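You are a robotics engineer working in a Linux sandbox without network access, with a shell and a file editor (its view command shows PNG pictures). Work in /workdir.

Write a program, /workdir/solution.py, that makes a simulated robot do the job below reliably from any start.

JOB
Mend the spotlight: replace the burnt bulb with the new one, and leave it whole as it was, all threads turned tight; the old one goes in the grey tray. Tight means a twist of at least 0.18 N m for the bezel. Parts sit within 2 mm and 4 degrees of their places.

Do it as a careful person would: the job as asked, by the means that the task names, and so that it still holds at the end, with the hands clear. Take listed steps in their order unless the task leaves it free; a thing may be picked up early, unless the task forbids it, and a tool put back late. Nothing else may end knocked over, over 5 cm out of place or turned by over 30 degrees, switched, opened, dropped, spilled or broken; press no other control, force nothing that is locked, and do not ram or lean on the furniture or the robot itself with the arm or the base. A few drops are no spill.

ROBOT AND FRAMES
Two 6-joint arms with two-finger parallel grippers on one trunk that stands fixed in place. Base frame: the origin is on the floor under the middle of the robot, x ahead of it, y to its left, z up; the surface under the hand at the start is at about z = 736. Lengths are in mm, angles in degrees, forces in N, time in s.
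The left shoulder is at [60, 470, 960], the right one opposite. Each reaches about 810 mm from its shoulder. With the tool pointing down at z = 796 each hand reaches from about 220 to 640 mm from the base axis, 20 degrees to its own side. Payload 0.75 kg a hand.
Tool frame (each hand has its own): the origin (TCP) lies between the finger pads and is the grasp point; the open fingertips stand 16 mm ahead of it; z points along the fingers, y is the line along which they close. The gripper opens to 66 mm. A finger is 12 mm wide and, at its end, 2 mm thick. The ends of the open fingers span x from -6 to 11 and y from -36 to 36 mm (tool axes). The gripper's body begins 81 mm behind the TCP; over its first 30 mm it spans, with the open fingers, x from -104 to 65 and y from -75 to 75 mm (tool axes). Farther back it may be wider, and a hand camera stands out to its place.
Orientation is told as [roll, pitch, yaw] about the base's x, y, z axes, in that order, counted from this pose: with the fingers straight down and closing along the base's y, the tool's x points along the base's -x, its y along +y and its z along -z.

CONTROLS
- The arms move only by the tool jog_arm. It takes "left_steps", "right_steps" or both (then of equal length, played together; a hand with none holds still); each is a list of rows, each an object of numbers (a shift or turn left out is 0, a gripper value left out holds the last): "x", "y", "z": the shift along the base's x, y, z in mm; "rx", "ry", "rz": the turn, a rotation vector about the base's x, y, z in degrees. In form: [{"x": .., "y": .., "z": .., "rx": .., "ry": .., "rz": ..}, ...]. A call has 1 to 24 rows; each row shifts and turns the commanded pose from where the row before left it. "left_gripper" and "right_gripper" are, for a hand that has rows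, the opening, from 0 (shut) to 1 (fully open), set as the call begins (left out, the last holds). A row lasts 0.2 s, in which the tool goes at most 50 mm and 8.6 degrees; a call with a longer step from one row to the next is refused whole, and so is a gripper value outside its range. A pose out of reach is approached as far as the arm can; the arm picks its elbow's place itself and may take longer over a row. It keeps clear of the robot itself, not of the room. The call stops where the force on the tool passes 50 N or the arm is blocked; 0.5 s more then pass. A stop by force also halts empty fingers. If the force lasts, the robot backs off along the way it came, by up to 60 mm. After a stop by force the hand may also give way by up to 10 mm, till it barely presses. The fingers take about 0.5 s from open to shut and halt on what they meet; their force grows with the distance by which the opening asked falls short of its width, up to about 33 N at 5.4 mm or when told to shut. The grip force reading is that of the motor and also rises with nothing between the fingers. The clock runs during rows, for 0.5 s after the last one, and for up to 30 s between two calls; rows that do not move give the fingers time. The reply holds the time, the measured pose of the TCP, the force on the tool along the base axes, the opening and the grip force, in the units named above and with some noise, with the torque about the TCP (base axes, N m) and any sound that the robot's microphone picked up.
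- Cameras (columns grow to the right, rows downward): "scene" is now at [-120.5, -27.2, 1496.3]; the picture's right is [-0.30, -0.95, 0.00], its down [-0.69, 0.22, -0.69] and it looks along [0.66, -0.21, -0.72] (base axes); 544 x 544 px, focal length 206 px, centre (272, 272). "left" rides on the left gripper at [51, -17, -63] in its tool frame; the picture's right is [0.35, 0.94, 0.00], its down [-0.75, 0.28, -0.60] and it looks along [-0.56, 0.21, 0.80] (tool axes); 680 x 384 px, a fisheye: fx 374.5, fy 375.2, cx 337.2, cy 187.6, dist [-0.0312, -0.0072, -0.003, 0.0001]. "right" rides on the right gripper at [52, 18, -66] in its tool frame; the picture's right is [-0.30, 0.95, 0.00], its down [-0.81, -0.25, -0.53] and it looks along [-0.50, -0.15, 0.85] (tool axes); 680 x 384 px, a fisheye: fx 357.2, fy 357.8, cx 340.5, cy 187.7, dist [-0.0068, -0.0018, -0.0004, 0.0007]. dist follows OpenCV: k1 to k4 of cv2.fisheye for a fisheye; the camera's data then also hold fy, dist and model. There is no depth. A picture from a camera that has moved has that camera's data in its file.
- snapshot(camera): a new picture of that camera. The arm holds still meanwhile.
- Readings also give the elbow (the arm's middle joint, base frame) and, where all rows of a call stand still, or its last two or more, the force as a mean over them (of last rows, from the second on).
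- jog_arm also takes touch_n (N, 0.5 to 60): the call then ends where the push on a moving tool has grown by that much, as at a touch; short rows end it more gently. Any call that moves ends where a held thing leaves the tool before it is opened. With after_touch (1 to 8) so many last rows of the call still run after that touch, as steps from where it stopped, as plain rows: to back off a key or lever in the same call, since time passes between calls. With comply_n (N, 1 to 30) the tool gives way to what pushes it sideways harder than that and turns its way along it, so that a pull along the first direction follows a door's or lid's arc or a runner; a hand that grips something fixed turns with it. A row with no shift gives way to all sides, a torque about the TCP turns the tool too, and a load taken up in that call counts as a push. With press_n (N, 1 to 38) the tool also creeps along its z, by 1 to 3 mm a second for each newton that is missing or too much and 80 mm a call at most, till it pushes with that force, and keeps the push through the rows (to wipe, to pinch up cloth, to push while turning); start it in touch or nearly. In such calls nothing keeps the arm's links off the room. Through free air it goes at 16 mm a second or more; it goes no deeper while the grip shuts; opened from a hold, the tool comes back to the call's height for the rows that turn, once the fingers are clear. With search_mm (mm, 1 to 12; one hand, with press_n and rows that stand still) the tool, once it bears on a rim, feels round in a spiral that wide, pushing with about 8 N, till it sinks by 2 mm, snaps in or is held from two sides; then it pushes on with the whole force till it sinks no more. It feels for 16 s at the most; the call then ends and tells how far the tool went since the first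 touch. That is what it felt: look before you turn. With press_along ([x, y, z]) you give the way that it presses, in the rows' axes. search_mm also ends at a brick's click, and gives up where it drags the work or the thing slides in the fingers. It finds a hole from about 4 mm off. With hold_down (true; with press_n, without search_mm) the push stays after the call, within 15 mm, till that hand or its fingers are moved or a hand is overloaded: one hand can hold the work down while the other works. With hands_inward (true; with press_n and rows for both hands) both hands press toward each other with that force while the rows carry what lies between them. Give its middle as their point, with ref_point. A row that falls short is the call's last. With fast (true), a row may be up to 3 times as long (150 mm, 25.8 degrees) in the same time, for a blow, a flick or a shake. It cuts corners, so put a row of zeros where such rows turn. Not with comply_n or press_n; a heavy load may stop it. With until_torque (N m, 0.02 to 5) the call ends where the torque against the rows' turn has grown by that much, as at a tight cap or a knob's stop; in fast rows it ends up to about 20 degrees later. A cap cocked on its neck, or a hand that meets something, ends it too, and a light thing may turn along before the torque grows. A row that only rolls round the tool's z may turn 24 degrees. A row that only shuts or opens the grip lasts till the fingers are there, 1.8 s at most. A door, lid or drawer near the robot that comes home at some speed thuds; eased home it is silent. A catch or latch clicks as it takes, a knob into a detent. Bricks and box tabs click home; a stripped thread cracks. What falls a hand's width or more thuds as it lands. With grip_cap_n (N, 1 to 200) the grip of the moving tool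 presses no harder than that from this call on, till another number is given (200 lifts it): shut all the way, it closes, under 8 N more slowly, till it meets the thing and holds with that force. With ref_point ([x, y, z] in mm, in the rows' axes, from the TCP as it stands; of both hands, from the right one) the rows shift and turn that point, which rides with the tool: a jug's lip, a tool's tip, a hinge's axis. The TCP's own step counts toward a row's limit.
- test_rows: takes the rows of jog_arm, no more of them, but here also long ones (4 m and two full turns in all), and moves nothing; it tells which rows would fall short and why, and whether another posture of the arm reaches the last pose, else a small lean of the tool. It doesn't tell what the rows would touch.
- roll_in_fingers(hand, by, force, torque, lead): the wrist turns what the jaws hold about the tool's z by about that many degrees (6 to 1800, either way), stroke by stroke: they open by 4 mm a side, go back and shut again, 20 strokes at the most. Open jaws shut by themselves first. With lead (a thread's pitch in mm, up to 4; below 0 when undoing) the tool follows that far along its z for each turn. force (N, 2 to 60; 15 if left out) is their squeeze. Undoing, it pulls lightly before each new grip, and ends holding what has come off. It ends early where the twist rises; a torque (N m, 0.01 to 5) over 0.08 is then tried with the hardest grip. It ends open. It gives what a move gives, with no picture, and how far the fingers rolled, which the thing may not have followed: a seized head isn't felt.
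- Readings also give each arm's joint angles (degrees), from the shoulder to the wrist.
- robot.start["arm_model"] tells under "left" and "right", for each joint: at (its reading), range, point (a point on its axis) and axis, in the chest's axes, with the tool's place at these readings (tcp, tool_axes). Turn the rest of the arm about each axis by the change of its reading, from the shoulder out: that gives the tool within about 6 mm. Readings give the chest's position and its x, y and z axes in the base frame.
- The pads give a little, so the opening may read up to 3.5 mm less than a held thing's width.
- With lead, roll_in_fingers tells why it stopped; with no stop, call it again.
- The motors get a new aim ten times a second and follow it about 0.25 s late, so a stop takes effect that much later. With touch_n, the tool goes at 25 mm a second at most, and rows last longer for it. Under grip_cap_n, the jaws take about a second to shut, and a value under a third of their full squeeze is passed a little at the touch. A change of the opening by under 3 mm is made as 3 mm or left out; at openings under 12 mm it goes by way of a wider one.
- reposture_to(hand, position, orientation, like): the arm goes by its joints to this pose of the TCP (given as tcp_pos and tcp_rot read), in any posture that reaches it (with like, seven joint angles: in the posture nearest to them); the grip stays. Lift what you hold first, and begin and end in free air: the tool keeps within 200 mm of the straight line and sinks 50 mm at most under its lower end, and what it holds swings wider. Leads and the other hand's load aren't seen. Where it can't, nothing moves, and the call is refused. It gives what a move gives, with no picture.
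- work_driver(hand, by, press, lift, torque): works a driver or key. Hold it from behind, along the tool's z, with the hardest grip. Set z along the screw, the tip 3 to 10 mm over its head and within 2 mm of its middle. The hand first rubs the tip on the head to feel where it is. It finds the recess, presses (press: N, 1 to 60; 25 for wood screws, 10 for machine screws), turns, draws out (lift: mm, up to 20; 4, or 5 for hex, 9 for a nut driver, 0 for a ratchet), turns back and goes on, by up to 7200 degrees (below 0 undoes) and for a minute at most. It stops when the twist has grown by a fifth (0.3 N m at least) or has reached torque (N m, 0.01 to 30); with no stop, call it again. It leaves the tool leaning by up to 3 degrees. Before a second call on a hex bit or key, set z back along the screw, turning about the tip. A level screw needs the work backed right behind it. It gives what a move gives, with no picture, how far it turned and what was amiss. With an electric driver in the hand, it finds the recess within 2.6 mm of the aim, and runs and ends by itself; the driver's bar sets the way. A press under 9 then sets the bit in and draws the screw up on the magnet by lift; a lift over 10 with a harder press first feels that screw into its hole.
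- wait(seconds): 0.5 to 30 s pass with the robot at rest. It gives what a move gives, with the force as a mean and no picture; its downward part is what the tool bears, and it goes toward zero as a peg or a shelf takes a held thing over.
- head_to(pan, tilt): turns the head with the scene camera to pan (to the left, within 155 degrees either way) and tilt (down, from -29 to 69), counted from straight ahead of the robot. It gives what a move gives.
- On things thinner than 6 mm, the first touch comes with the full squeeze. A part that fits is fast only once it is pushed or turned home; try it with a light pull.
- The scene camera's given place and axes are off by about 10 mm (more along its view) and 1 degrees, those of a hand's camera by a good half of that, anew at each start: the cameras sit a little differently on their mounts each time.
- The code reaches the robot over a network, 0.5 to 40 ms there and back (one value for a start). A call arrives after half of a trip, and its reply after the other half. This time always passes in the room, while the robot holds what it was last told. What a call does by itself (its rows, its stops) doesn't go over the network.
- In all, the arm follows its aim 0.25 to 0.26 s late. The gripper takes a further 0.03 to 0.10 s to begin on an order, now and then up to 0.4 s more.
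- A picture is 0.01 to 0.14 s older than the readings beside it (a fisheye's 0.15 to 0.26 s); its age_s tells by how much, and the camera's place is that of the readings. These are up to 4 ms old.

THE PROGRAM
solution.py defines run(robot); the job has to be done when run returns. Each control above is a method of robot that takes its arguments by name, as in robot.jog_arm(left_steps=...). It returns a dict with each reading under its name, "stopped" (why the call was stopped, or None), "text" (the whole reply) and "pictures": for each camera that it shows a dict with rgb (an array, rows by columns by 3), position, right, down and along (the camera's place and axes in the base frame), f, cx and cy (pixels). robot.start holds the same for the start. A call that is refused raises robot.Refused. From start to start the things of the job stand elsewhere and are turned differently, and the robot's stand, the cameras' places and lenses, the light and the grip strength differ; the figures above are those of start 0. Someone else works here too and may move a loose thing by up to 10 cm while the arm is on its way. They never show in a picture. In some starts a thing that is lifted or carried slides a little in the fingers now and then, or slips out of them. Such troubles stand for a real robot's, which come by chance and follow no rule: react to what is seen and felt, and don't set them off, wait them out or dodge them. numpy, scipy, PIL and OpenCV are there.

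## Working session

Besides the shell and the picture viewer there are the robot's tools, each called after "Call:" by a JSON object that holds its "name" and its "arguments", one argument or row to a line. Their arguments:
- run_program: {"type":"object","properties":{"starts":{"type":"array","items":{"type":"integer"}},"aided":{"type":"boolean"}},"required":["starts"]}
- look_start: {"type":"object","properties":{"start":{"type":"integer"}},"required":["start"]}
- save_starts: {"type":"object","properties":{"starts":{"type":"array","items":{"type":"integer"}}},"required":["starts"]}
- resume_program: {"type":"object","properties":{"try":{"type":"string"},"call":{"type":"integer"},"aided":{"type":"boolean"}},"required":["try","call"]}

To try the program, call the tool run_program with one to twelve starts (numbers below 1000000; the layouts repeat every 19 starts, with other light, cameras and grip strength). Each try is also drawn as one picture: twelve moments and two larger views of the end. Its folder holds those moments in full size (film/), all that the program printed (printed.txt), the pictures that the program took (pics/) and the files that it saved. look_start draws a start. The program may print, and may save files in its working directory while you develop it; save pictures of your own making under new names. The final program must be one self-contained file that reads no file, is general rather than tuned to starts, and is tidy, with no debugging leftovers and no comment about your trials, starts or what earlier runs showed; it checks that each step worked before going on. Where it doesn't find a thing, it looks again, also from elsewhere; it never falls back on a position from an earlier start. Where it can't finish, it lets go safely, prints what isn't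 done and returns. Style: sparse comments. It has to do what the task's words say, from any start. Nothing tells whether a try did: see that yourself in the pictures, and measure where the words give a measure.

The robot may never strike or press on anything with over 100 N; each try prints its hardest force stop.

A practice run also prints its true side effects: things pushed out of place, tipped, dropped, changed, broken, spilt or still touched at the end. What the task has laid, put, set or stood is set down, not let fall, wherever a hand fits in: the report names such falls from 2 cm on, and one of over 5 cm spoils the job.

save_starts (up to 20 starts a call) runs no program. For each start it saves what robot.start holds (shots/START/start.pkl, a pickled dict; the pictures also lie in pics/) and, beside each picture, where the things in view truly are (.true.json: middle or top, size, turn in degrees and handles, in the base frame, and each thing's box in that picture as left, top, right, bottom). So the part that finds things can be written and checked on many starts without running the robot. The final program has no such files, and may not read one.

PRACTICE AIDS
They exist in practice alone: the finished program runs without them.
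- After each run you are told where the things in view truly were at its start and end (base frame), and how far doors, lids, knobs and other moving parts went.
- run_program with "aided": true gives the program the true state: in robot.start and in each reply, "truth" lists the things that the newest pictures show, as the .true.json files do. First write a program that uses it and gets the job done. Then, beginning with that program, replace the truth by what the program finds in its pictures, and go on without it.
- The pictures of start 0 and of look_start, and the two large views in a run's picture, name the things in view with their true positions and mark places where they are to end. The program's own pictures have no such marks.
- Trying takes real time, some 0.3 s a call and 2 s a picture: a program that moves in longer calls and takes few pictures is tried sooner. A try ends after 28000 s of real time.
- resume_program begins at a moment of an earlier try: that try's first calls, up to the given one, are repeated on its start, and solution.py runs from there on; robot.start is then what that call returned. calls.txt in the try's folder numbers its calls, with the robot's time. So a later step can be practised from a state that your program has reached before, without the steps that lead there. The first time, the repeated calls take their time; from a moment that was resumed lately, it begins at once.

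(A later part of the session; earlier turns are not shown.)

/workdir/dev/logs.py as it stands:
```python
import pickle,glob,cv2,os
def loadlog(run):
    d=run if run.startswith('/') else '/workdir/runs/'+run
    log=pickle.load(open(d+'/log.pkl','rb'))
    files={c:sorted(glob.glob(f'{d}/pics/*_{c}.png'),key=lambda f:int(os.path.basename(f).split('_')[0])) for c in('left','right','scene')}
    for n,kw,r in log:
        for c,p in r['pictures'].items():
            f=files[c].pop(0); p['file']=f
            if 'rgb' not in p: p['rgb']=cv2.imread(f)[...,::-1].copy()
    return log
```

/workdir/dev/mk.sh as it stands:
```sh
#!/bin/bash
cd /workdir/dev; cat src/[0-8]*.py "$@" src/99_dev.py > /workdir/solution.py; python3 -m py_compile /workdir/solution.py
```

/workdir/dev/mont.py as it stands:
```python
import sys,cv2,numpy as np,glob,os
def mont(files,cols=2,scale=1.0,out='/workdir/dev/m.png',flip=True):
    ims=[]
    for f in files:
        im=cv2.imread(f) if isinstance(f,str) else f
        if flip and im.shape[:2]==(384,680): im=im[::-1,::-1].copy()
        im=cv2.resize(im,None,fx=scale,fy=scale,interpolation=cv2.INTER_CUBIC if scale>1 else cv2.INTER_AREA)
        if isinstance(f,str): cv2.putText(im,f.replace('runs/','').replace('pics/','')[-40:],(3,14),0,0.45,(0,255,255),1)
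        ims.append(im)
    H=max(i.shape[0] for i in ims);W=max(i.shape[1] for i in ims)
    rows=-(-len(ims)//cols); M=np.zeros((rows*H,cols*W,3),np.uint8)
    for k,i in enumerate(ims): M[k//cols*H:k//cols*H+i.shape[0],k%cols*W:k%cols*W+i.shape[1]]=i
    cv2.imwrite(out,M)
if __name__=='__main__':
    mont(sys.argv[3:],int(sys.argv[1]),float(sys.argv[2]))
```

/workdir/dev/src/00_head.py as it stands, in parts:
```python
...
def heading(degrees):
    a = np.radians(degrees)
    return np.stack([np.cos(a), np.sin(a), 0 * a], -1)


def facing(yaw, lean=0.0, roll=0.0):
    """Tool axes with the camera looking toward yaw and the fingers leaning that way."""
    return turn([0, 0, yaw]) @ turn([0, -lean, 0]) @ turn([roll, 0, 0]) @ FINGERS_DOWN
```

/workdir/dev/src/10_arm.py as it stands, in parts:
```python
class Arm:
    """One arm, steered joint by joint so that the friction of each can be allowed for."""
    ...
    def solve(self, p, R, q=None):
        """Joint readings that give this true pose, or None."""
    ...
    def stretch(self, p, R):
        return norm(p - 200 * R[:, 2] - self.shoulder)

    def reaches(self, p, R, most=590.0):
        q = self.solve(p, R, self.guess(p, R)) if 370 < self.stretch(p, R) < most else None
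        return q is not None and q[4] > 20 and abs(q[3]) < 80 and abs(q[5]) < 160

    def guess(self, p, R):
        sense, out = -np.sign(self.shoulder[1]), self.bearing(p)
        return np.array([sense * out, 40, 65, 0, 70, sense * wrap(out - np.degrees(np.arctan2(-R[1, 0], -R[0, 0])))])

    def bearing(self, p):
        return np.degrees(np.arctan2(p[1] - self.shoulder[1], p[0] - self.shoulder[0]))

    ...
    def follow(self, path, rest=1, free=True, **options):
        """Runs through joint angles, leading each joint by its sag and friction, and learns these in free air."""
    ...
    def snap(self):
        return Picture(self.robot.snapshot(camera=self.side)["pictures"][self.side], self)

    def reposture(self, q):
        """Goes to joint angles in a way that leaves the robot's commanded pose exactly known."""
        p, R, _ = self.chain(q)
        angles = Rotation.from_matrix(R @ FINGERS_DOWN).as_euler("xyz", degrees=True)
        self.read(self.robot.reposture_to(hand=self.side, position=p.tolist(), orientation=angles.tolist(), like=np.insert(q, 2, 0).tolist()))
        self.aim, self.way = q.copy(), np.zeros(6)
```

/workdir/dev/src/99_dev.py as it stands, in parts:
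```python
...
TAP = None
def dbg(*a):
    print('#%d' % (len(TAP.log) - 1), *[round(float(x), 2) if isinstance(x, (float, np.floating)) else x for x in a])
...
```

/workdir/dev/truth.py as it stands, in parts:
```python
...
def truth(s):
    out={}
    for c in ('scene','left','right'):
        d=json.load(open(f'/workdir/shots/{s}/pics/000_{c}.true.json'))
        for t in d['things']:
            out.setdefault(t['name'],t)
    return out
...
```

```bash
cd /workdir/dev; cat x_common.py x3.py off.py
```

```text
GAZE = np.array([-0.5, 0.0, 0.866])


def viewpoint(arm, target, R, distance):
    return target - R @ (distance * GAZE + arm.mount[0] * [1, 0, 1])


def prepare(robot):
    arms = {h: Arm(robot, h) for h in ('left', 'right')}
    for h, sg in (('left', 1), ('right', -1)):
        arms[h].reposture(arms[h].solve(np.array([300, 380. * sg, 1050]), facing(-20 * sg))); st(arms[h], 'parked')
    robot.head_to(pan=0, tilt=50); robot.snapshot(camera='scene')
    L = np.array(TAP.truth['bezel']['centre']); a = arms['left' if L[1] > 0 else 'right']
    sg = np.sign(a.shoulder[1]); P = []
    for dx, dy, yaw, lean, roll, dist in ((-40, 130, 20, -5, 0, 260), (20, 20, -10, 30, 10, 330), (40, 0, -55, 25, -10, 330), (0, 0, -65, 5, 10, 230), (-60, -80, -60, 10, -8, 260),
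                                          (20, -30, -30, 25, -12, 310), (20, 0, 15, 20, -10, 290), (0, 0, 10, 0, -15, 220), (-70, 0, -10, -15, -10, 230), (30, 40, -20, 10, 12, 250), (0, 0, -35, 15, 0, 240)):
        R = facing(sg * yaw, lean, sg * roll); p = viewpoint(a, L + [dx, sg * dy, 0], R, dist); p[2] = max(p[2], 905)
        while a.stretch(p, R) > 580: p -= 5 * heading(a.bearing(p))
        while a.stretch(p, R) < 385: p += 5 * heading(a.bearing(p))
        if not a.reaches(p, R): dbg('no', p, a.solve(p, R)); continue
        a.follow(list(np.linspace(a.q, a.solve(p, R, a.guess(p, R)), 16)[1:]), rest=3); P.append(a.snap()); st(a, 'view', p, R)
    X = calibrate(a, P)
    t = TAP.truth['bezel']; f = np.r_[L[:2], t['foot_top_z'][0]]
    b = fit(Solid(BEZEL, f, 1.0), P, (20, 20, 10), size=.05, step=3); dbg('bezel', b.foot, b.foot - f, b.scale, TAP.truth['lamp body']['size'][0] / 97, b.match)
    return a, P, b


def st(a, tag, p=None, R=None):
    at, ax = a.pose()
    dbg(tag, at, '' if p is None else at - p, '' if R is None else turn_of(ax @ R.T), 'w', a.width, a.squeeze, 'F', a.force, 'T', a.torque, 'lag', a.aim - a.q)


def orbit(a, c, n=8, dist=130, zmin=0):
    out = a.bearing(c); Q = []
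    for yaw, lean in ((-70, 5), (-70, 25), (-25, 30), (0, 10), (0, -10), (30, 30), (70, 20), (70, 0))[:n]:
        R = facing(out + yaw, lean); d = dist
        while viewpoint(a, c, R, d)[2] < zmin: d += 5
        p = viewpoint(a, c, R, d)
        if a.reaches(p, R): a.move(p, R, rest=3); Q.append(a.snap())
    return Q


def unscrew(a, b):
    out = a.bearing(b.foot); top = b.at(63); R = facing(out, 0)
    a.move(top + 50 * UP, R, rest=3); Q = [a.snap()]
    a.move(top + 22 * UP, R, step=8, rest=3); Q.append(a.snap())
    b = refine(b, Q, (3, 3, 3)); top = b.at(63); p = top - 5 * UP
    a.settle(top + 20 * UP, R); st(a, 'over', top + 20 * UP, R)
    a.move(p, R, step=5); st(a, 'down', p, R)
    for k in range(7):
        R0, R1 = facing(out - 85), facing(out + 85)
        a.move(p, R0); st(a, 'back', p, R0); a.settle(p, R0, 0.8)
        a.grip(0); p = p + 0.85 * UP
        a.move(p, R1, free=False); st(a, 'turn', p, R1)
        a.grip(66)
    a.move(p, R, rest=3); c = refine(b.moved(5.5 * UP), [a.snap()], (3, 3, 3)); dbg('at', c.foot - b.foot, c.match); tru('bezel', 'lamp body')
    return b, c


def run(robot):
    a, P, b = prepare(robot); k = b.scale; shift = b.foot - np.r_[TAP.truth['bezel']['centre'][:2], TAP.truth['bezel']['foot_top_z'][0]]
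    T = lambda n: np.r_[TAP.truth[n]['centre'][:2], TAP.truth[n]['foot_top_z'][0]] + shift
    b, c = unscrew(a, b); table = b.foot[2] - 38.1 * k; H = b.foot[2] + 140
    def look(s, tilt=0):
        a.play([a.aim] * 2); f = refine(s, [a.snap()], (3, 3, 3 if tilt else .1), tilt=tilt); dbg('look', s.shape.name, f.foot, f.foot - s.foot, f.axis[:2] * 57.3, f.match); return f
    def pick(s, level, lean=12):
        R = facing(a.bearing(s.foot), lean); p = s.at(level) - 3 * R[:, 0]
        a.move(np.r_[p[:2], H], R); a.move(p + 35 * UP, R, step=10); look(s); a.settle(p + 33 * UP, R); a.move(p, R, step=5); a.settle(p, R); st(a, 'at', p, R); look(s)
        a.grip(0); a.grip(0); st(a, 'shut', p, R); at, ax = a.pose(); h = s.moved(-ax.T @ at, ax.T)
        for dz in (4, 12): a.move(p + dz * UP, R, step=3); st(a, 'up', p + dz * UP, R)
        a.move(np.r_[p[:2], H], R, step=8); look(h.moved(*a.pose()), 5)
        return h
    def place(h, foot, enter, name, lean=12, vis=True):
        R = facing(a.bearing(foot), lean); p = foot - R @ h.foot
        a.move(np.r_[p[:2], H], R); a.move(p + (enter + 12) * UP, R, step=10)
        f = look(h.moved(*a.pose()), 3); at, ax = a.pose()
        if vis: h = f.moved(-ax.T @ at, ax.T); p = foot - R @ h.foot
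        for dz in (enter + 8, enter + 5, enter + 2, enter, enter - 2, enter - 4):
            if dz < 0: break
            a.nudge(p + dz * UP, R, free=dz > enter); st(a, 'creep', p + dz * UP, R)
            if dz == enter + 2: a.settle(p + dz * UP, R)
        if enter > 15: a.move(p + 4 * UP, R, step=4, free=False); st(a, 'in', p, R)
        for dz in (0, -3): a.move(p + dz * UP, R, step=2, free=False); st(a, 'seat', p, R)
        look(h.moved(*a.pose()), 3); tru(*name)
        a.grip(min(66, a.width + 14)); st(a, 'open', p, R); a.move(p + 30 * UP, R, step=5); a.grip(66); look(Solid(h.shape, foot, k)); tru(*name); a.move(np.r_[p[:2], H], R)
    s1, s2 = np.array([385, 205, table]), np.array([445, 275, table]); foot = b.foot
    place(pick(c, 58), s1, 0, ['bezel'])
    place(pick(Solid(REFLECTOR, b.at(17.5), k), 38), s2, 0, ['reflector', 'lens'], vis=False)
    orbit(a, s2 + 20 * UP, dist=130, zmin=H - 60); orbit(a, b.at(10), dist=120, zmin=H - 70)
    place(pick(Solid(BULB, b.at(1.5), k), 26), T('scrap tray') + 4 * UP, 0, ['burnt bulb'], lean=25, vis=False)
    orbit(a, b.at(10), dist=120, zmin=H - 70)
    n = fit(Solid(BULB, T('new bulb'), k), orbit(a, T('new bulb') + 10 * UP, 4, dist=130, zmin=H - 70), (4, 4, 3)); dbg('new', n.foot, n.match)
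    place(pick(n, 25), b.at(1.5), 8.5 * k, ['new bulb', 'lamp body'])
    place(pick(Solid(REFLECTOR, T('reflector'), k), 38), b.at(17.5), 6 * k, ['reflector', 'lens'], vis=False)
    place(pick(Solid(BEZEL, T('bezel'), k), 58), b.at(5.5), 52 * k, ['bezel', 'reflector', 'lens'])
    out = a.bearing(b.foot); R = facing(out); p = b.at(63.5)
    a.move(p + 30 * UP, R); a.settle(p + 25 * UP, R); a.move(p, R, step=5); c = look(c)
    for i in range(11):
        R0, R1 = facing(out + 85), facing(out - 85)
        a.move(p, R0); a.settle(p, R0, 0.8); a.grip(0)
        try: a.move(p - 3 * UP, R1, free=False, until_torque=0.3)
        except Trouble as e: dbg(e)
        st(a, 'turn', p, R1); short = norm(turn_of(a.pose()[1] @ R1.T))
        if short > 5: a.aim = a.q.copy()
        a.grip(66); st(a, 'open'); a.move(p, R); c = look(c, 1); tru('bezel', 'lens', 'reflector'); p = c.at(58)
        if short > 150: break
    a.move(p + 70 * UP, R)
import sys,glob,pickle,time
sys.path.insert(0,'/workdir/dev')
for _f in sorted(glob.glob('/workdir/dev/src/[0-8]*.py')): exec(compile(open(_f).read(),_f,'exec'))
from logs import loadlog
from mont import mont
np.set_printoptions(precision=2, suppress=True, linewidth=200)
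def dbg(*a): print(*[round(float(x),2) if isinstance(x,(float,np.floating)) else x for x in a])
def tru(*a): pass
class Stub:
    def __init__(s,start): s.start=start
def pictures_of(run,h):
    log=loadlog(run); arm=Arm(Stub(log[0][2]),h); P=[]; T={}
    for i,(n,kw,r) in enumerate(log):
        for t in r.get('truth') or []: T[t['name']]=t
        if h+'_tcp_pos' in r: arm.read(r)
        if n=='snapshot' and kw['camera']==h:
            p=Picture(r['pictures'][h],arm); p.truth=dict(T); p.call=i; p.file=r['pictures'][h]['file']; P.append(p)
    return arm,P,T
def overlay(p,solids,zoom=None,size=420,pad=1.25,others=(),gamma=1):
    if not isinstance(solids,(list,tuple)): solids=[solids]
    U=[p.project(s.edges(p,[o for o in list(solids)+list(others) if o is not s and isinstance(o,Solid)])[0]) for s in solids]
    A=np.vstack(U)
    if len(A)<3: A=np.array([[150,0],[530,380.]])
    c=(A.min(0)+A.max(0))/2; z=zoom or size/(np.ptp(A,axis=0).max()*pad)
    M=np.array([[-z,0,size/2+z*c[0]],[0,-z,size/2+z*c[1]]])
    im=cv2.warpAffine(p.rgb[...,::-1],M,(size,size),flags=cv2.INTER_CUBIC); im=(255*(im/255.)**gamma).astype(np.uint8)
    for u,col in zip(U,[(255,0,0),(255,0,255),(0,0,255),(0,200,0)]*3):
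        for x in u@M[:,:2].T+M[:,2]: cv2.circle(im,tuple(np.round(x*8).astype(int)),8,col,-1,cv2.LINE_AA,3)
    cv2.putText(im,str(getattr(p,'call','')),(3,14),0,.45,(0,255,255))
    return im
def near(P,c,n): return sorted([p for p in P if p.shows(np.array([c]),25)[0]],key=lambda p:norm(p.place-c))[:n]
def calibrated(run,h):
    arm,P,T=pictures_of(run,h); arm.offset,arm.mount,X=pickle.load(open(f'/workdir/dev/cal_{run}_{h}.pkl','rb'))
    for p in P: p.locate()
    return arm,P,T
def load(run,n=11):
    import os
    log=pickle.load(open(f'/workdir/runs/{run}/log.pkl','rb')); h=[kw['camera'] for nm,kw,r in log if nm=='snapshot' and kw['camera']!='scene'][0]
    f=f'/workdir/dev/cal_{run}_{h}.pkl'
    if not os.path.exists(f):
        arm,P,T=pictures_of(run,h); X=calibrate(arm,P[:n]); pickle.dump((arm.offset,arm.mount,X),open(f,'wb'))
    return calibrated(run,h)
def crop(p,c,half,size=400,gamma=1):
    u=p.project(c); z=size/2/(half*p.focal[0]/norm(c-p.place)); up=unit(p.project(c+UP)-u); Rm=np.array([[-up[1],up[0]],[-up[0],-up[1]]])*z
    im=cv2.warpAffine(p.rgb[...,::-1],np.c_[Rm,size/2-Rm@u],(size,size),flags=cv2.INTER_CUBIC); im=(255*(im/255.)**gamma).astype(np.uint8)
    cv2.putText(im,str(p.call),(3,14),0,.45,(255,0,0)); return im
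```

View /workdir/start0/pics/000_scene.png

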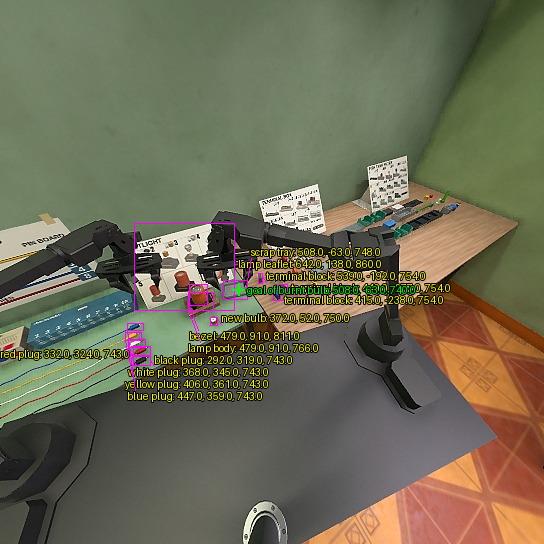

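```bash
cd /workdir/dev; cat gn.py logs.py mont.py moves.py t4.py x5.py truth.py; ls /workdir/runs /workdir/runs/014_start16 /workdir/runs/014_start16/pics | head -120
```

```text
from off import *
def prof_fit(make,x0,sets,prior,iters=8,tilt=0.0,verbose=True,reach=1.5):
    """sets: list of [solid, pictures, others]; make(x)->Shape.  joint GN on profile + feet"""
    x=np.array(x0,float); n=len(x)
    for it in range(iters):
        sh=make(x); N=n+6*len(sets); H=np.zeros((N,N)); g=np.zeros(N); hits=cnt=0
        H[:n,:n]+=np.diag(1/np.array(prior,float)**2); g[:n]-=(x-x0)/np.array(prior,float)**2
        drims=[(make(x+.01*e).rims-sh.rims)/.01 for e in np.eye(n)]; dwalls=[(make(x+.01*e).walls-sh.walls)/.01 for e in np.eye(n)]
        stats={}
        for k,S in enumerate(sets):
            s=S[0]=Solid(sh,S[0].foot,S[0].scale,S[0].axis); sl=slice(n+6*k,n+6*k+6)
            H[sl,sl]+=np.diag(np.r_[[1e-2]*3,[1/(tilt+1e-4)**2]*3])
            for p in S[1]:
                pts,tan=s.edges(p,S[2])
                if len(pts)<5: continue
                px,nn=across(p,pts,tan); span=max(2,reach*0.75**it*p.focal[0]/norm(s.middle-p.place)); off,clear=nearest_edges(p,px,nn,span)
                slope=np.array([np.sum((p.project(pts+d)-px)*nn,1) for d in .1*np.eye(3)]).T*10
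                L=s.local(pts); rz=np.c_[norm(L[:,:2]),L[:,2]]; out=unit(L*[1,1,0])@s.frame.T
                srz=np.c_[np.sum(slope*out,1),slope@s.axis]*s.scale
                J=np.zeros((len(pts),N)); J[:,sl]=np.c_[slope,np.radians(np.cross(pts-s.foot,slope))]
                for i in range(len(pts)):
                    if abs(tan[i]@s.axis)<1e-3:
                        j=norm(sh.rims-rz[i]).argmin(); key=('rim',j); J[i,:n]=[d[j]@srz[i] for d in drims]
                    else:
                        t=np.clip((rz[i,1]-sh.walls[:,0,1])/(sh.walls[:,1,1]-sh.walls[:,0,1]),0,1); j=norm(sh.walls[:,0]+t[:,None]*(sh.walls[:,1]-sh.walls[:,0])-rz[i]).argmin(); key=('wall',j)
                        J[i,:n]=[(d[j,0]*(1-t[j])+d[j,1]*t[j])@srz[i] for d in dwalls]
                    stats.setdefault(key,[]).append(clear[i]*np.exp(-(off[i]/1.6)**2))
                w=clear/(1+(off/(.6*span))**2)**2/span**2
                H+=J.T*w@J; g+=J.T*w@off
        st=np.linalg.solve(H,g); x+=st[:n]
        for k,S in enumerate(sets): S[0]=S[0].changed(np.r_[st[n+6*k:n+6*k+6],0])
    if verbose: print(x,'sd',np.sqrt(np.diag(np.linalg.inv(H)))[:n]); print({f'{a}{b}':(len(v),round(float(np.mean(v)),2)) for (a,b),v in sorted(stats.items())})
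    return x
if __name__=='__main__':
    B=[];U=[];TT=[]
    for run,h in (('009_start0','left'),('009_start16','left'),('009_start13','right'),('004_start6','left'),('004_start6','right'),('004_start1','left'),('004_start1','right')):
        arm,P,T=calibrated(run,h); TT.append(T)
        for name,sh,L in (('bezel',BEZEL,B),('new bulb',BULB,U)):
            t=T[name]; f=np.r_[t['centre'][:2],t['foot_top_z'][0]]; Q=near(P,np.array(t['centre']),12); k=(T['lamp body']['size'][0]+T['bezel']['size'][2]+T['bezel']['size'][0])/(97+63.1+55)
            s=fit(Solid(sh,f,k),Q[:8],(12,12,8)); L.append([s,Q,()])
    def bez(x):
        r0,r1,z1,r2,h,r3,z4=x
        return Shape('bezel',[(23.5,0),(r0,0),(r1,z1),(r2,h),(r3,h),(r3,z4),(23.5,z4)],[(r0,0),(r1,z1),(r2,h),(r3,h),(r3,z4)],[(r0,0),(r1,z1)])
    prof_fit(bez,[26.5,27.3,60,25.5,63.1,20,58],B,[2]*7)
    def bulb(x):
        r0,z0,z1,r2,h=x
        return Shape('bulb',[(0,0),(10,0),(r0,z0),(r0,z1),(r2,h),(0,h)],[(r0,z0),(r0,z1),(r2,h)],[(r0,z0),(r0,z1)])
    prof_fit(bulb,[12,2,21,10,23],U,[2,.01,2,2,2])
    for b,u,T in zip(B,U,TT): print((b[0].foot-u[0].foot)[2],T['bezel']['foot_top_z'][0]-T['new bulb']['foot_top_z'][0])
    ims=[]
    for L in (B,U):
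        for S in L[:3:2]: ims+=[overlay(p,S[0],size=380) for p in S[1][:8:2]]
    mont(ims,4)
import pickle,glob,cv2,os
def loadlog(run):
    d=run if run.startswith('/') else '/workdir/runs/'+run
    log=pickle.load(open(d+'/log.pkl','rb'))
    files={c:sorted(glob.glob(f'{d}/pics/*_{c}.png'),key=lambda f:int(os.path.basename(f).split('_')[0])) for c in('left','right','scene')}
    for n,kw,r in log:
        for c,p in r['pictures'].items():
            f=files[c].pop(0); p['file']=f
            if 'rgb' not in p: p['rgb']=cv2.imread(f)[...,::-1].copy()
    return log
import sys,cv2,numpy as np,glob,os
def mont(files,cols=2,scale=1.0,out='/workdir/dev/m.png',flip=True):
    ims=[]
    for f in files:
        im=cv2.imread(f) if isinstance(f,str) else f
        if flip and im.shape[:2]==(384,680): im=im[::-1,::-1].copy()
        im=cv2.resize(im,None,fx=scale,fy=scale,interpolation=cv2.INTER_CUBIC if scale>1 else cv2.INTER_AREA)
        if isinstance(f,str): cv2.putText(im,f.replace('runs/','').replace('pics/','')[-40:],(3,14),0,0.45,(0,255,255),1)
        ims.append(im)
    H=max(i.shape[0] for i in ims);W=max(i.shape[1] for i in ims)
    rows=-(-len(ims)//cols); M=np.zeros((rows*H,cols*W,3),np.uint8)
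    for k,i in enumerate(ims): M[k//cols*H:k//cols*H+i.shape[0],k%cols*W:k%cols*W+i.shape[1]]=i
    cv2.imwrite(out,M)
if __name__=='__main__':
    mont(sys.argv[3:],int(sys.argv[1]),float(sys.argv[2]))
import sys,pickle,numpy as np
log=pickle.load(open(f'/workdir/runs/{sys.argv[1]}/log.pkl','rb')); last={}
h=[kw['camera'] for nm,kw,r in log if nm=='snapshot' and kw['camera']!='scene'][0]
for i,(n,kw,r) in enumerate(log):
    if h+'_tcp_pos' in r: tcp=r[h+'_tcp_pos']; w=r[h+'_width']; t0=r['t']
    for t in r.get('truth') or []:
        if t['name'] in sys.argv[2:]:
            c=np.array(t['centre'])
            if t['name'] not in last or np.linalg.norm(c-last[t['name']][0])>3: print(i,'(prev',last.get(t['name'],(0,0))[1],')',t0,t['name'],c,t['yaw'],t['tilt'],'tcp',tcp,w)
            last[t['name']]=c,i
from off import *
ims=[]
for run,h in (('009_start0','left'),('014_start16','left'),('009_start13','right'),('004_start6','left'),('004_start6','right'),('004_start1','left')):
    arm,P,T=calibrated(run,h) if run<'010' else load(run); P=P[:11]; t=P[0].truth['bezel']
    b=fit(Solid(BEZEL,np.r_[t['centre'][:2],t['foot_top_z'][0]],1.),P,(20,20,10),size=.05,step=3); z=b.foot[2]-38.1*b.scale
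    G=np.stack(np.meshgrid(b.foot[0]+np.arange(250,-300,-2),b.foot[1]+np.arange(380,-380,-2),[z],indexing='ij'),-1)[:,:,0]
    O=np.array([np.where(p.shows(G)[...,None],sample(p.soft,p.project(G)),np.nan) for p in P])
    M=np.nan_to_num(np.nanmedian(O,0)); ims.append(M[...,::-1].astype(np.uint8))
    L=np.log(O+8); g=np.nan_to_num(np.nanmedian(L[...,1]-(L[...,0]+L[...,2])/2,0)); ims.append(cv2.applyColorMap(np.clip(100+g*600,0,255).astype(np.uint8),cv2.COLORMAP_TURBO))
mont(ims,4)


def run(robot):
    a, P, b = prepare(robot); k = b.scale
    p = np.array([400, 150, 920.]); a.move(p, facing(a.bearing(p), 10)); q0 = a.q.copy()
    rng = np.random.default_rng(0); D = []
    for mode in range(3):
        for i in range(30):
            way = np.where(np.abs(a.q - q0) > 1, -np.sign(a.q - q0), rng.choice([-1, 1], 6))
            q1 = a.q.copy(); aim = a.q + way * rng.uniform(0.35, 0.6, 6) + a.lead(a.q, way)
            if mode == 0: a.reposture(aim)
            if mode == 1: a.play([aim])
            if mode == 2: a.play([aim]); q2 = a.q.copy(); a.play([aim]); a.play([aim]); i < 5 and print(a.q - q2)
            D.append((mode, way, a.aim - a.q, a.q - q1))
    for mode in range(3):
        W, L, M = (np.array([d[k] for d in D if d[0] == mode]) for k in (1, 2, 3))
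        for s in (1, -1):
            m = np.where((W == s) & (M * s > 0.05), L, np.nan); print(mode, s, np.nanmean(m, 0), np.nanstd(m, 0), ((W == s) & (M * s <= 0.05)).sum(0))
    b, c = unscrew(a, b); out = a.bearing(b.foot); R = facing(out); p = c.at(58); J6 = np.array([0, 0, 0, 0, 0, -1.0]); total = 0; fine = False
    for i in range(9):
        R0 = facing(out + 85)
        a.move(p, R0); a.settle(p, R0, 0.8); a.grip(0); a.move(p - 2.5 * UP, R0, free=False); q0 = a.q[5]; L = []
        while abs(a.q[5] - q0) < 165:
            fine |= total + abs(a.q[5] - q0) > 1040
            a.play([a.aim + 2 * J6] * 3 if fine else [a.aim + 4 * j * J6 for j in (1, 2, 3, 4, 5, 5, 5)]); L.append((round(total + abs(a.q[5] - q0), 1), round(a.q[5] - a.aim[5], 1), a.torque[2]))
            fine |= a.torque[2] > 0.3
            if a.torque[2] > 1.6: break
        print(' '.join('%g:%g:%g' % l for l in L)); total += abs(a.q[5] - q0); last = a.torque[2]
        a.aim[5] = a.aim[5]; a.grip(66); a.move(p, R, rest=3); c = refine(c, [a.snap()], (3, 3, 3)); dbg('at', c.foot - b.foot, c.match); tru('bezel'); p = c.at(58)
        if max(l[2] for l in L) > 0.8: break
    a.move(p + 70 * UP, R)
import json,pickle,glob
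def truth(s):
    out={}
    for c in ('scene','left','right'):
        d=json.load(open(f'/workdir/shots/{s}/pics/000_{c}.true.json'))
        for t in d['things']:
            out.setdefault(t['name'],t)
    return out
if __name__=='__main__':
    for s in range(19):
        t=truth(s); st=pickle.load(open(f'/workdir/shots/{s}/start.pkl','rb'))
        print('==',s,st['left_tcp_pos'],st['right_tcp_pos'],st['head pan, tilt'], st['chest position'])
        for n in ['lamp body','bezel','lens','reflector','new bulb','burnt bulb','scrap tray','lamp leaflet']:
            if n in t: print('  ',n,t[n]['centre'],t[n]['size'],t[n]['yaw'],t[n]['tilt'],t[n]['foot_top_z'])
        print('   others',[n for n in t if n not in ['lamp body','bezel','lens','reflector','new bulb','burnt bulb','scrap tray','lamp leaflet','grey tray']])
/workdir/runs:
002_start0
003_start0
004_start1
004_start6
006_start10
007_start10
009_start0
009_start13
009_start16
010_start16
011_start16
012_start16
013_start16
014_start16
015_start16

/workdir/runs/014_start16:
calls.txt
film
film.png
log.pkl
pics
printed.txt
solution.py

/workdir/runs/014_start16/pics:
000_left.json
000_left.png
000_right.json
000_right.png
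000_scene.json
000_scene.png
004_scene.json
004_scene.png
006_left.json
006_left.png
009_left.json
009_left.png
011_left.json
011_left.png
014_left.json
014_left.png
016_left.json
016_left.png
019_left.json
019_left.png
021_left.json
021_left.png
024_left.json
024_left.png
026_left.json
026_left.png
029_left.json
029_left.png
031_left.json
031_left.png
034_left.json
034_left.png
036_left.json
036_left.png
104_left.json
104_left.png
109_left.json
109_left.png
121_left.json
121_left.png
129_left.json
129_left.png
133_left.json
133_left.png
148_left.json
148_left.png
154_left.json
154_left.png
159_left.json
159_left.png
175_left.json
175_left.png
183_left.json
183_left.png
187_left.json
187_left.png
201_left.json
201_left.png
206_left.json
206_left.png
210_left.json
210_left.png
212_left.json
212_left.png
214_left.json
214_left.png
216_left.json
216_left.png
219_left.json
219_left.png
222_left.json
222_left.png
224_left.json
224_left.png
226_left.json
226_left.png
228_left.json
228_left.png
230_left.json
230_left.png
233_left.json
233_left.png
235_left.json
235_left.png
237_left.json
237_left.png
241_left.json
241_left.png
257_left.json
257_left.png
264_left.json
264_left.png
269_left.json
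```

```bash
cd /workdir; python3 dev/mont.py 3 0.9 runs/014_start16/pics/{006,009,011,014,016,021,024,026,031,210,228,257}_left.png
```

```text
(no output)
```

View /workdir/dev/m.png

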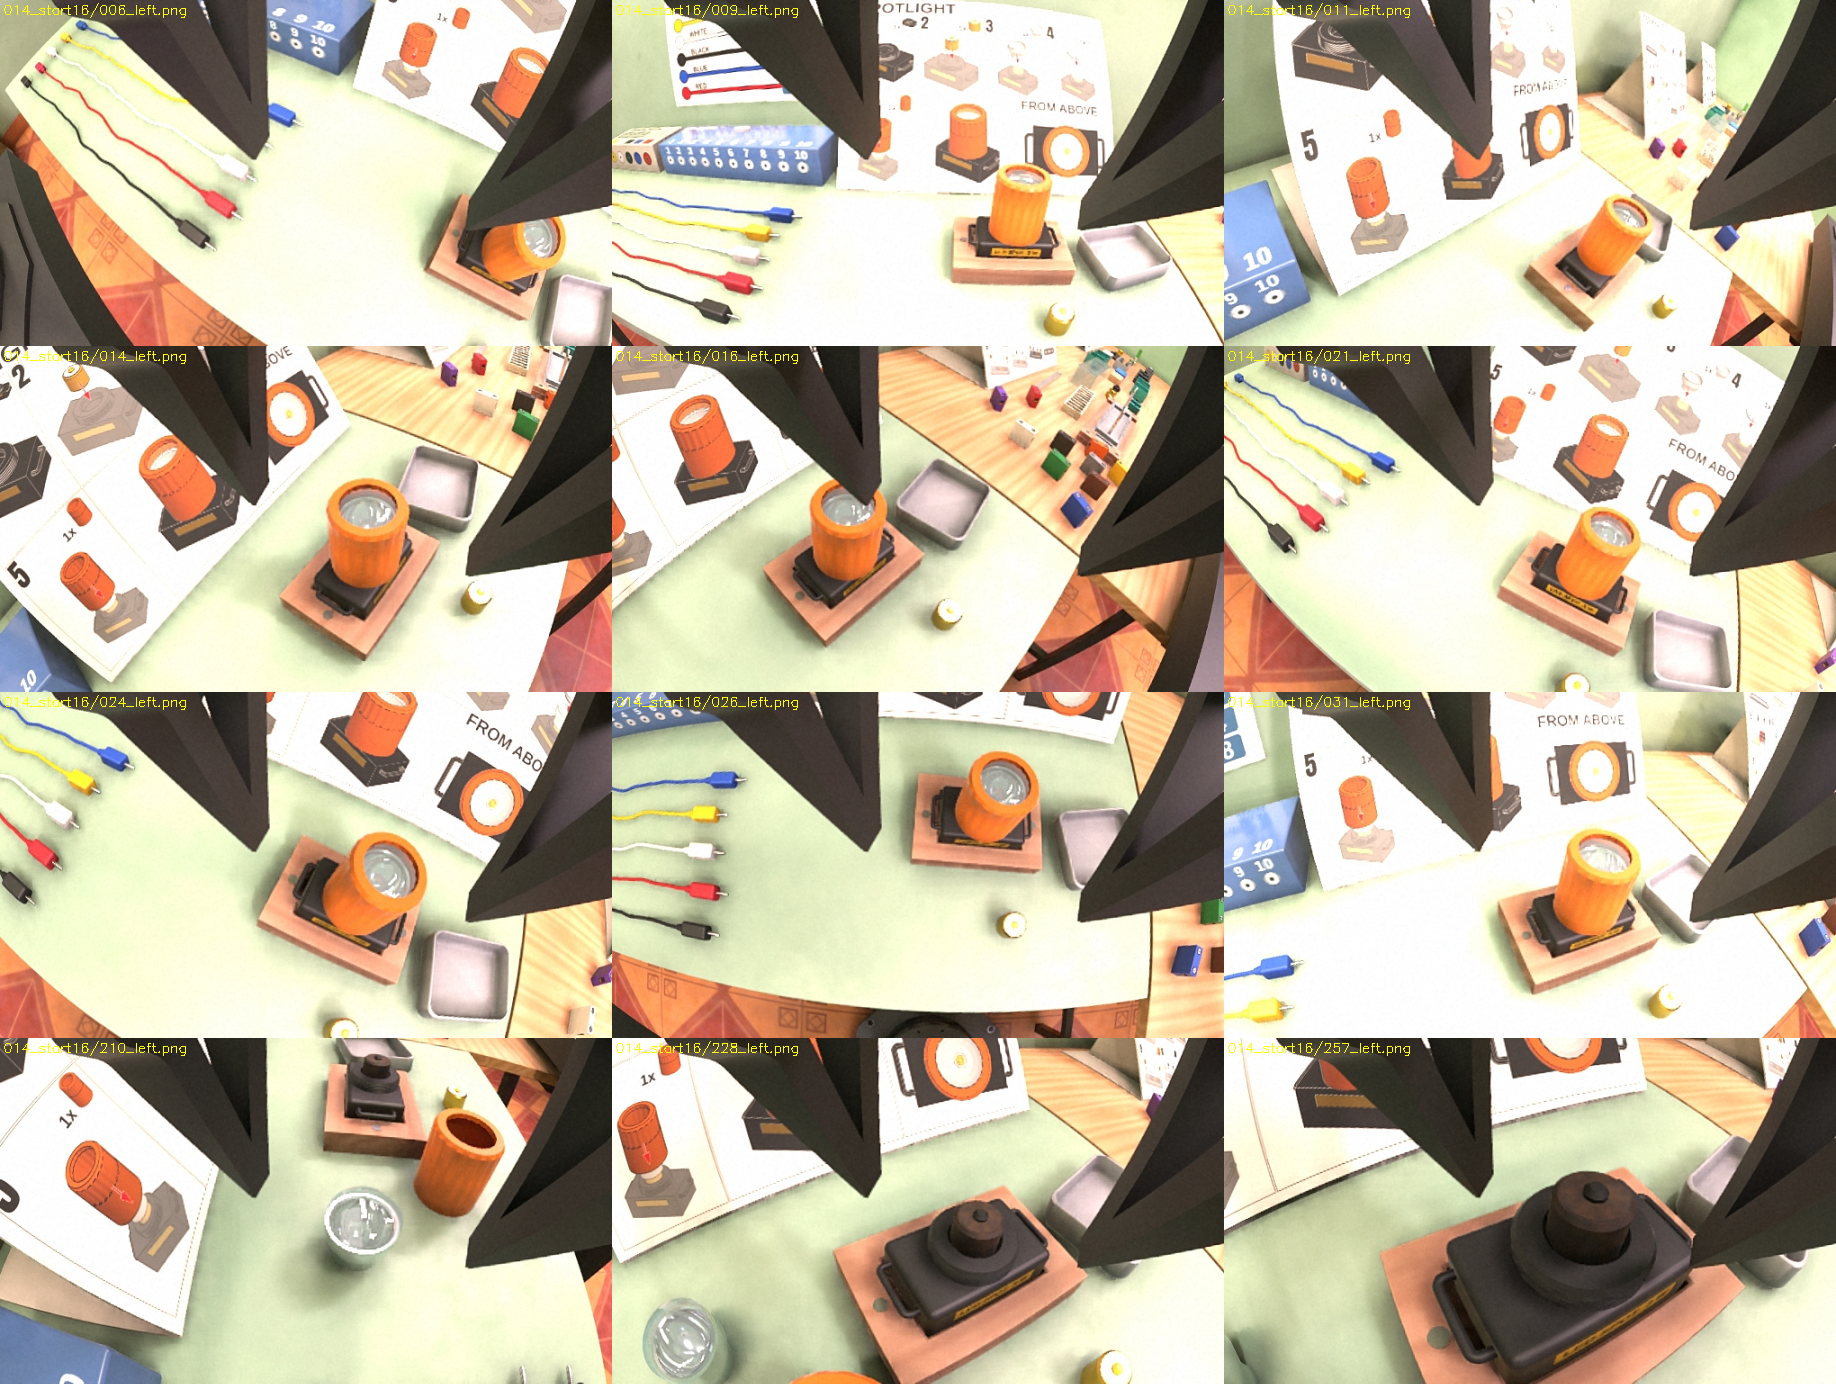

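```bash
cd /workdir/dev; cat > t5.py <<'E'
from truth import *
import numpy as np
for s in range(19):
    t=truth(s); f=lambda n:(('%4d %4d %4d'%(*t[n]['centre'][:2],t[n]['yaw'])) if n in t else '   -    -    -')
    print('%2d'%s,'lamp',f('lamp body'),'| bulb',f('new bulb')[:9],t.get('new bulb',{}).get('tilt'),'| tray',f('scrap tray'),'| leaf',f('lamp leaflet'),t.get('lamp leaflet',{}).get('size'))
E
python3 t5.py; python3 mont.py 3 1 ../runs/{009_start0,009_start13,014_start16}/pics/00[1-9]_scene.png; cat ../runs/014_start16/pics/004_scene.json
```

```text
 0 lamp  479   91  -76 | bulb  372   52 0 | tray  508  -63  -92 | leaf  642  138  -80 [393.0, 180.0, 249.0]
 1 lamp  476   52  -82 | bulb  561  -29 0 | tray  399  -17  -72 | leaf  687   85  -83 [404.0, 185.0, 255.0]
 2 lamp  482  199  -75 | bulb  372  289 0 | tray  436   34  -99 | leaf    -    -    - None
 3 lamp  472  -68  -83 | bulb  410  137 0 | tray  432 -193  -94 | leaf  657  -26  -82 [405.0, 186.0, 256.0]
 4 lamp  460 -106 -101 | bulb  318 -128 0 | tray  339 -221 -107 | leaf    -    -    - None
 5 lamp  478  -83  -98 | bulb  443 -165 0 | tray  363 -167  -94 | leaf  656  -84  -95 [395.0, 181.0, 249.0]
 6 lamp  447   14  -79 | bulb  394  144 0 | tray  415 -114  -92 | leaf    -    -    - None
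 7 lamp  487  110  -77 | bulb  381   63 0 | tray  476  -32  -85 | leaf    -    -    - None
 8 lamp  471   45  -91 | bulb  539  157 0 | tray  381  -10  -92 | leaf    -    -    - None
 9 lamp  470 -120  -99 | bulb  568   10 0 | tray  351 -234  -97 | leaf  684 -137  -98 [398.0, 183.0, 252.0]
10 lamp  517   84  -89 | bulb  447  103 0 | tray  418  -22 -108 | leaf    -    -    - None
11 lamp  499  -94  -96 | bulb  488   61 0 | tray  406 -217 -117 | leaf    -    -    - None
12 lamp  474  -41  -90 | bulb    -    - None | tray  380 -152  -95 | leaf    -    -    - None
13 lamp  478  -47  -81 | bulb  492   75 0 | tray  461 -172  -64 | leaf    -    -    - None
14 lamp  446   73  -92 | bulb  486  194 0 | tray  345  186  177 | leaf    -    -    - None
15 lamp  462   50  -79 | bulb  330  134 0 | tray  442  -74  -84 | leaf    -    -    - None
16 lamp  467  129  -80 | bulb  381   80 0 | tray  480   -5  -68 | leaf    -    -    - None
17 lamp  438  110  -87 | bulb  358   57 0 | tray  486    7  -78 | leaf    -    -    - None
18 lamp  460 -151 -100 | bulb  457 -259 0 | tray  379  -29  168 | leaf    -    -    - None
{"position": [-120.3, -0.1, 1490.6], "right": [-0.0007, -1.0, 0.0], "down": [-0.766, 0.0005, -0.6429], "along": [0.6429, -0.0004, -0.766], "f": 261.7, "cx": 272.0, "cy": 272.0, "age_s": 0.028}
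```

View /workdir/dev/m.png

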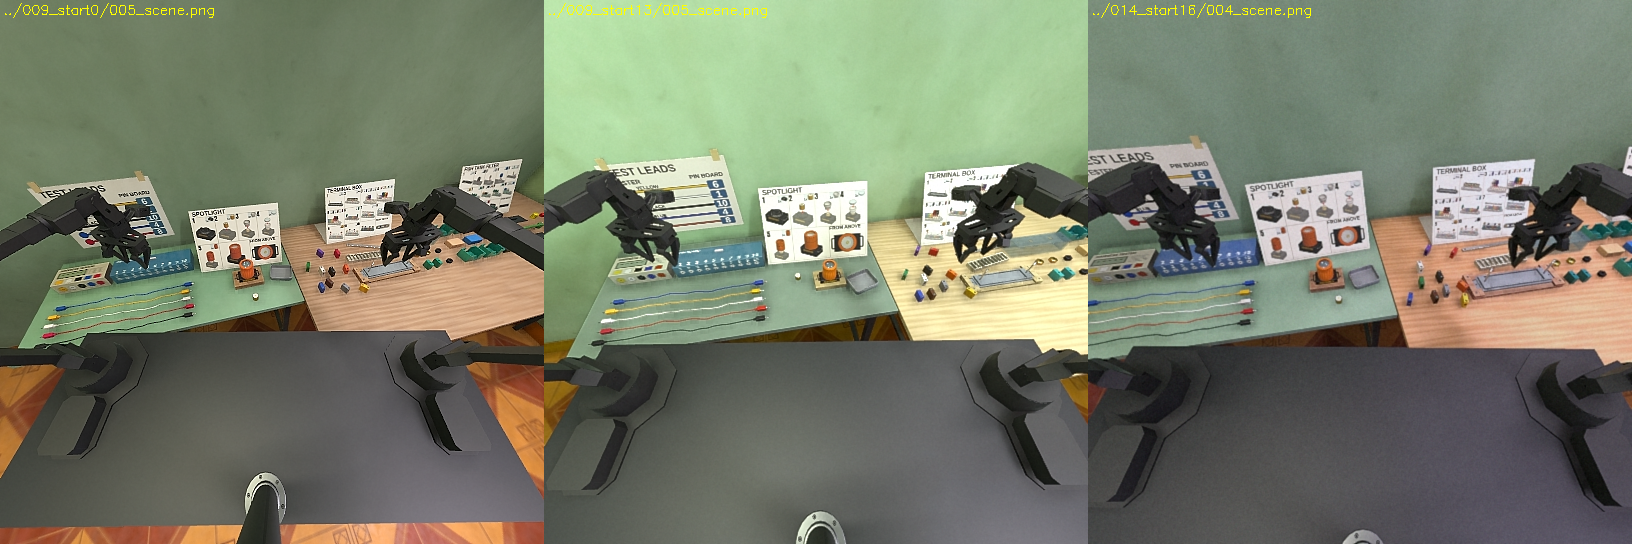

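```bash
cd /workdir/dev; cat > x6.py <<'E'


GAZE = np.array([-0.5, 0.0, 0.866])


def run(robot):
    arms = {h: Arm(robot, h) for h in ('left', 'right')}
    def park(a):
        sg = np.sign(a.shoulder[1]); p, R = np.array([300, 380. * sg, 1050]), facing(-20 * sg); a.reposture(a.solve(p, R, a.guess(p, R)))
    for a in arms.values(): park(a)
    robot.head_to(pan=0, tilt=50); robot.snapshot(camera='scene')
    L = np.array(TAP.truth['bezel']['centre'])
    for a in arms.values():
        sg = np.sign(a.shoulder[1]); P = []
        for dx, dy, yaw, lean, roll, dist in ((-40, 130, 20, -5, 0, 260), (20, 20, -10, 30, 10, 330), (40, 0, -55, 25, -10, 330), (0, 0, -65, 5, 10, 230), (-60, -80, -60, 10, -8, 260),
                                          (20, -30, -30, 25, -12, 310), (20, 0, 15, 20, -10, 290), (0, 0, 10, 0, -15, 220), (-70, 0, -10, -15, -10, 230), (30, 40, -20, 10, 12, 250), (0, 0, -35, 15, 0, 240)):
            R = facing(sg * yaw, lean, sg * roll); p = L + [dx, sg * dy, 0] - R @ (dist * GAZE + a.mount[0] * [1, 0, 1]); p[2] = max(p[2], 905)
            while a.stretch(p, R) > 580: p -= 5 * heading(a.bearing(p))
            while a.stretch(p, R) < 385: p += 5 * heading(a.bearing(p))
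            if not a.reaches(p, R): dbg('no', p, a.solve(p, R)); continue
            a.follow(list(np.linspace(a.q, a.solve(p, R, a.guess(p, R)), 16)[1:]), rest=3); P.append(a.snap())
        park(a)
E
./mk.sh x6.py
```

```text
(no output)
```

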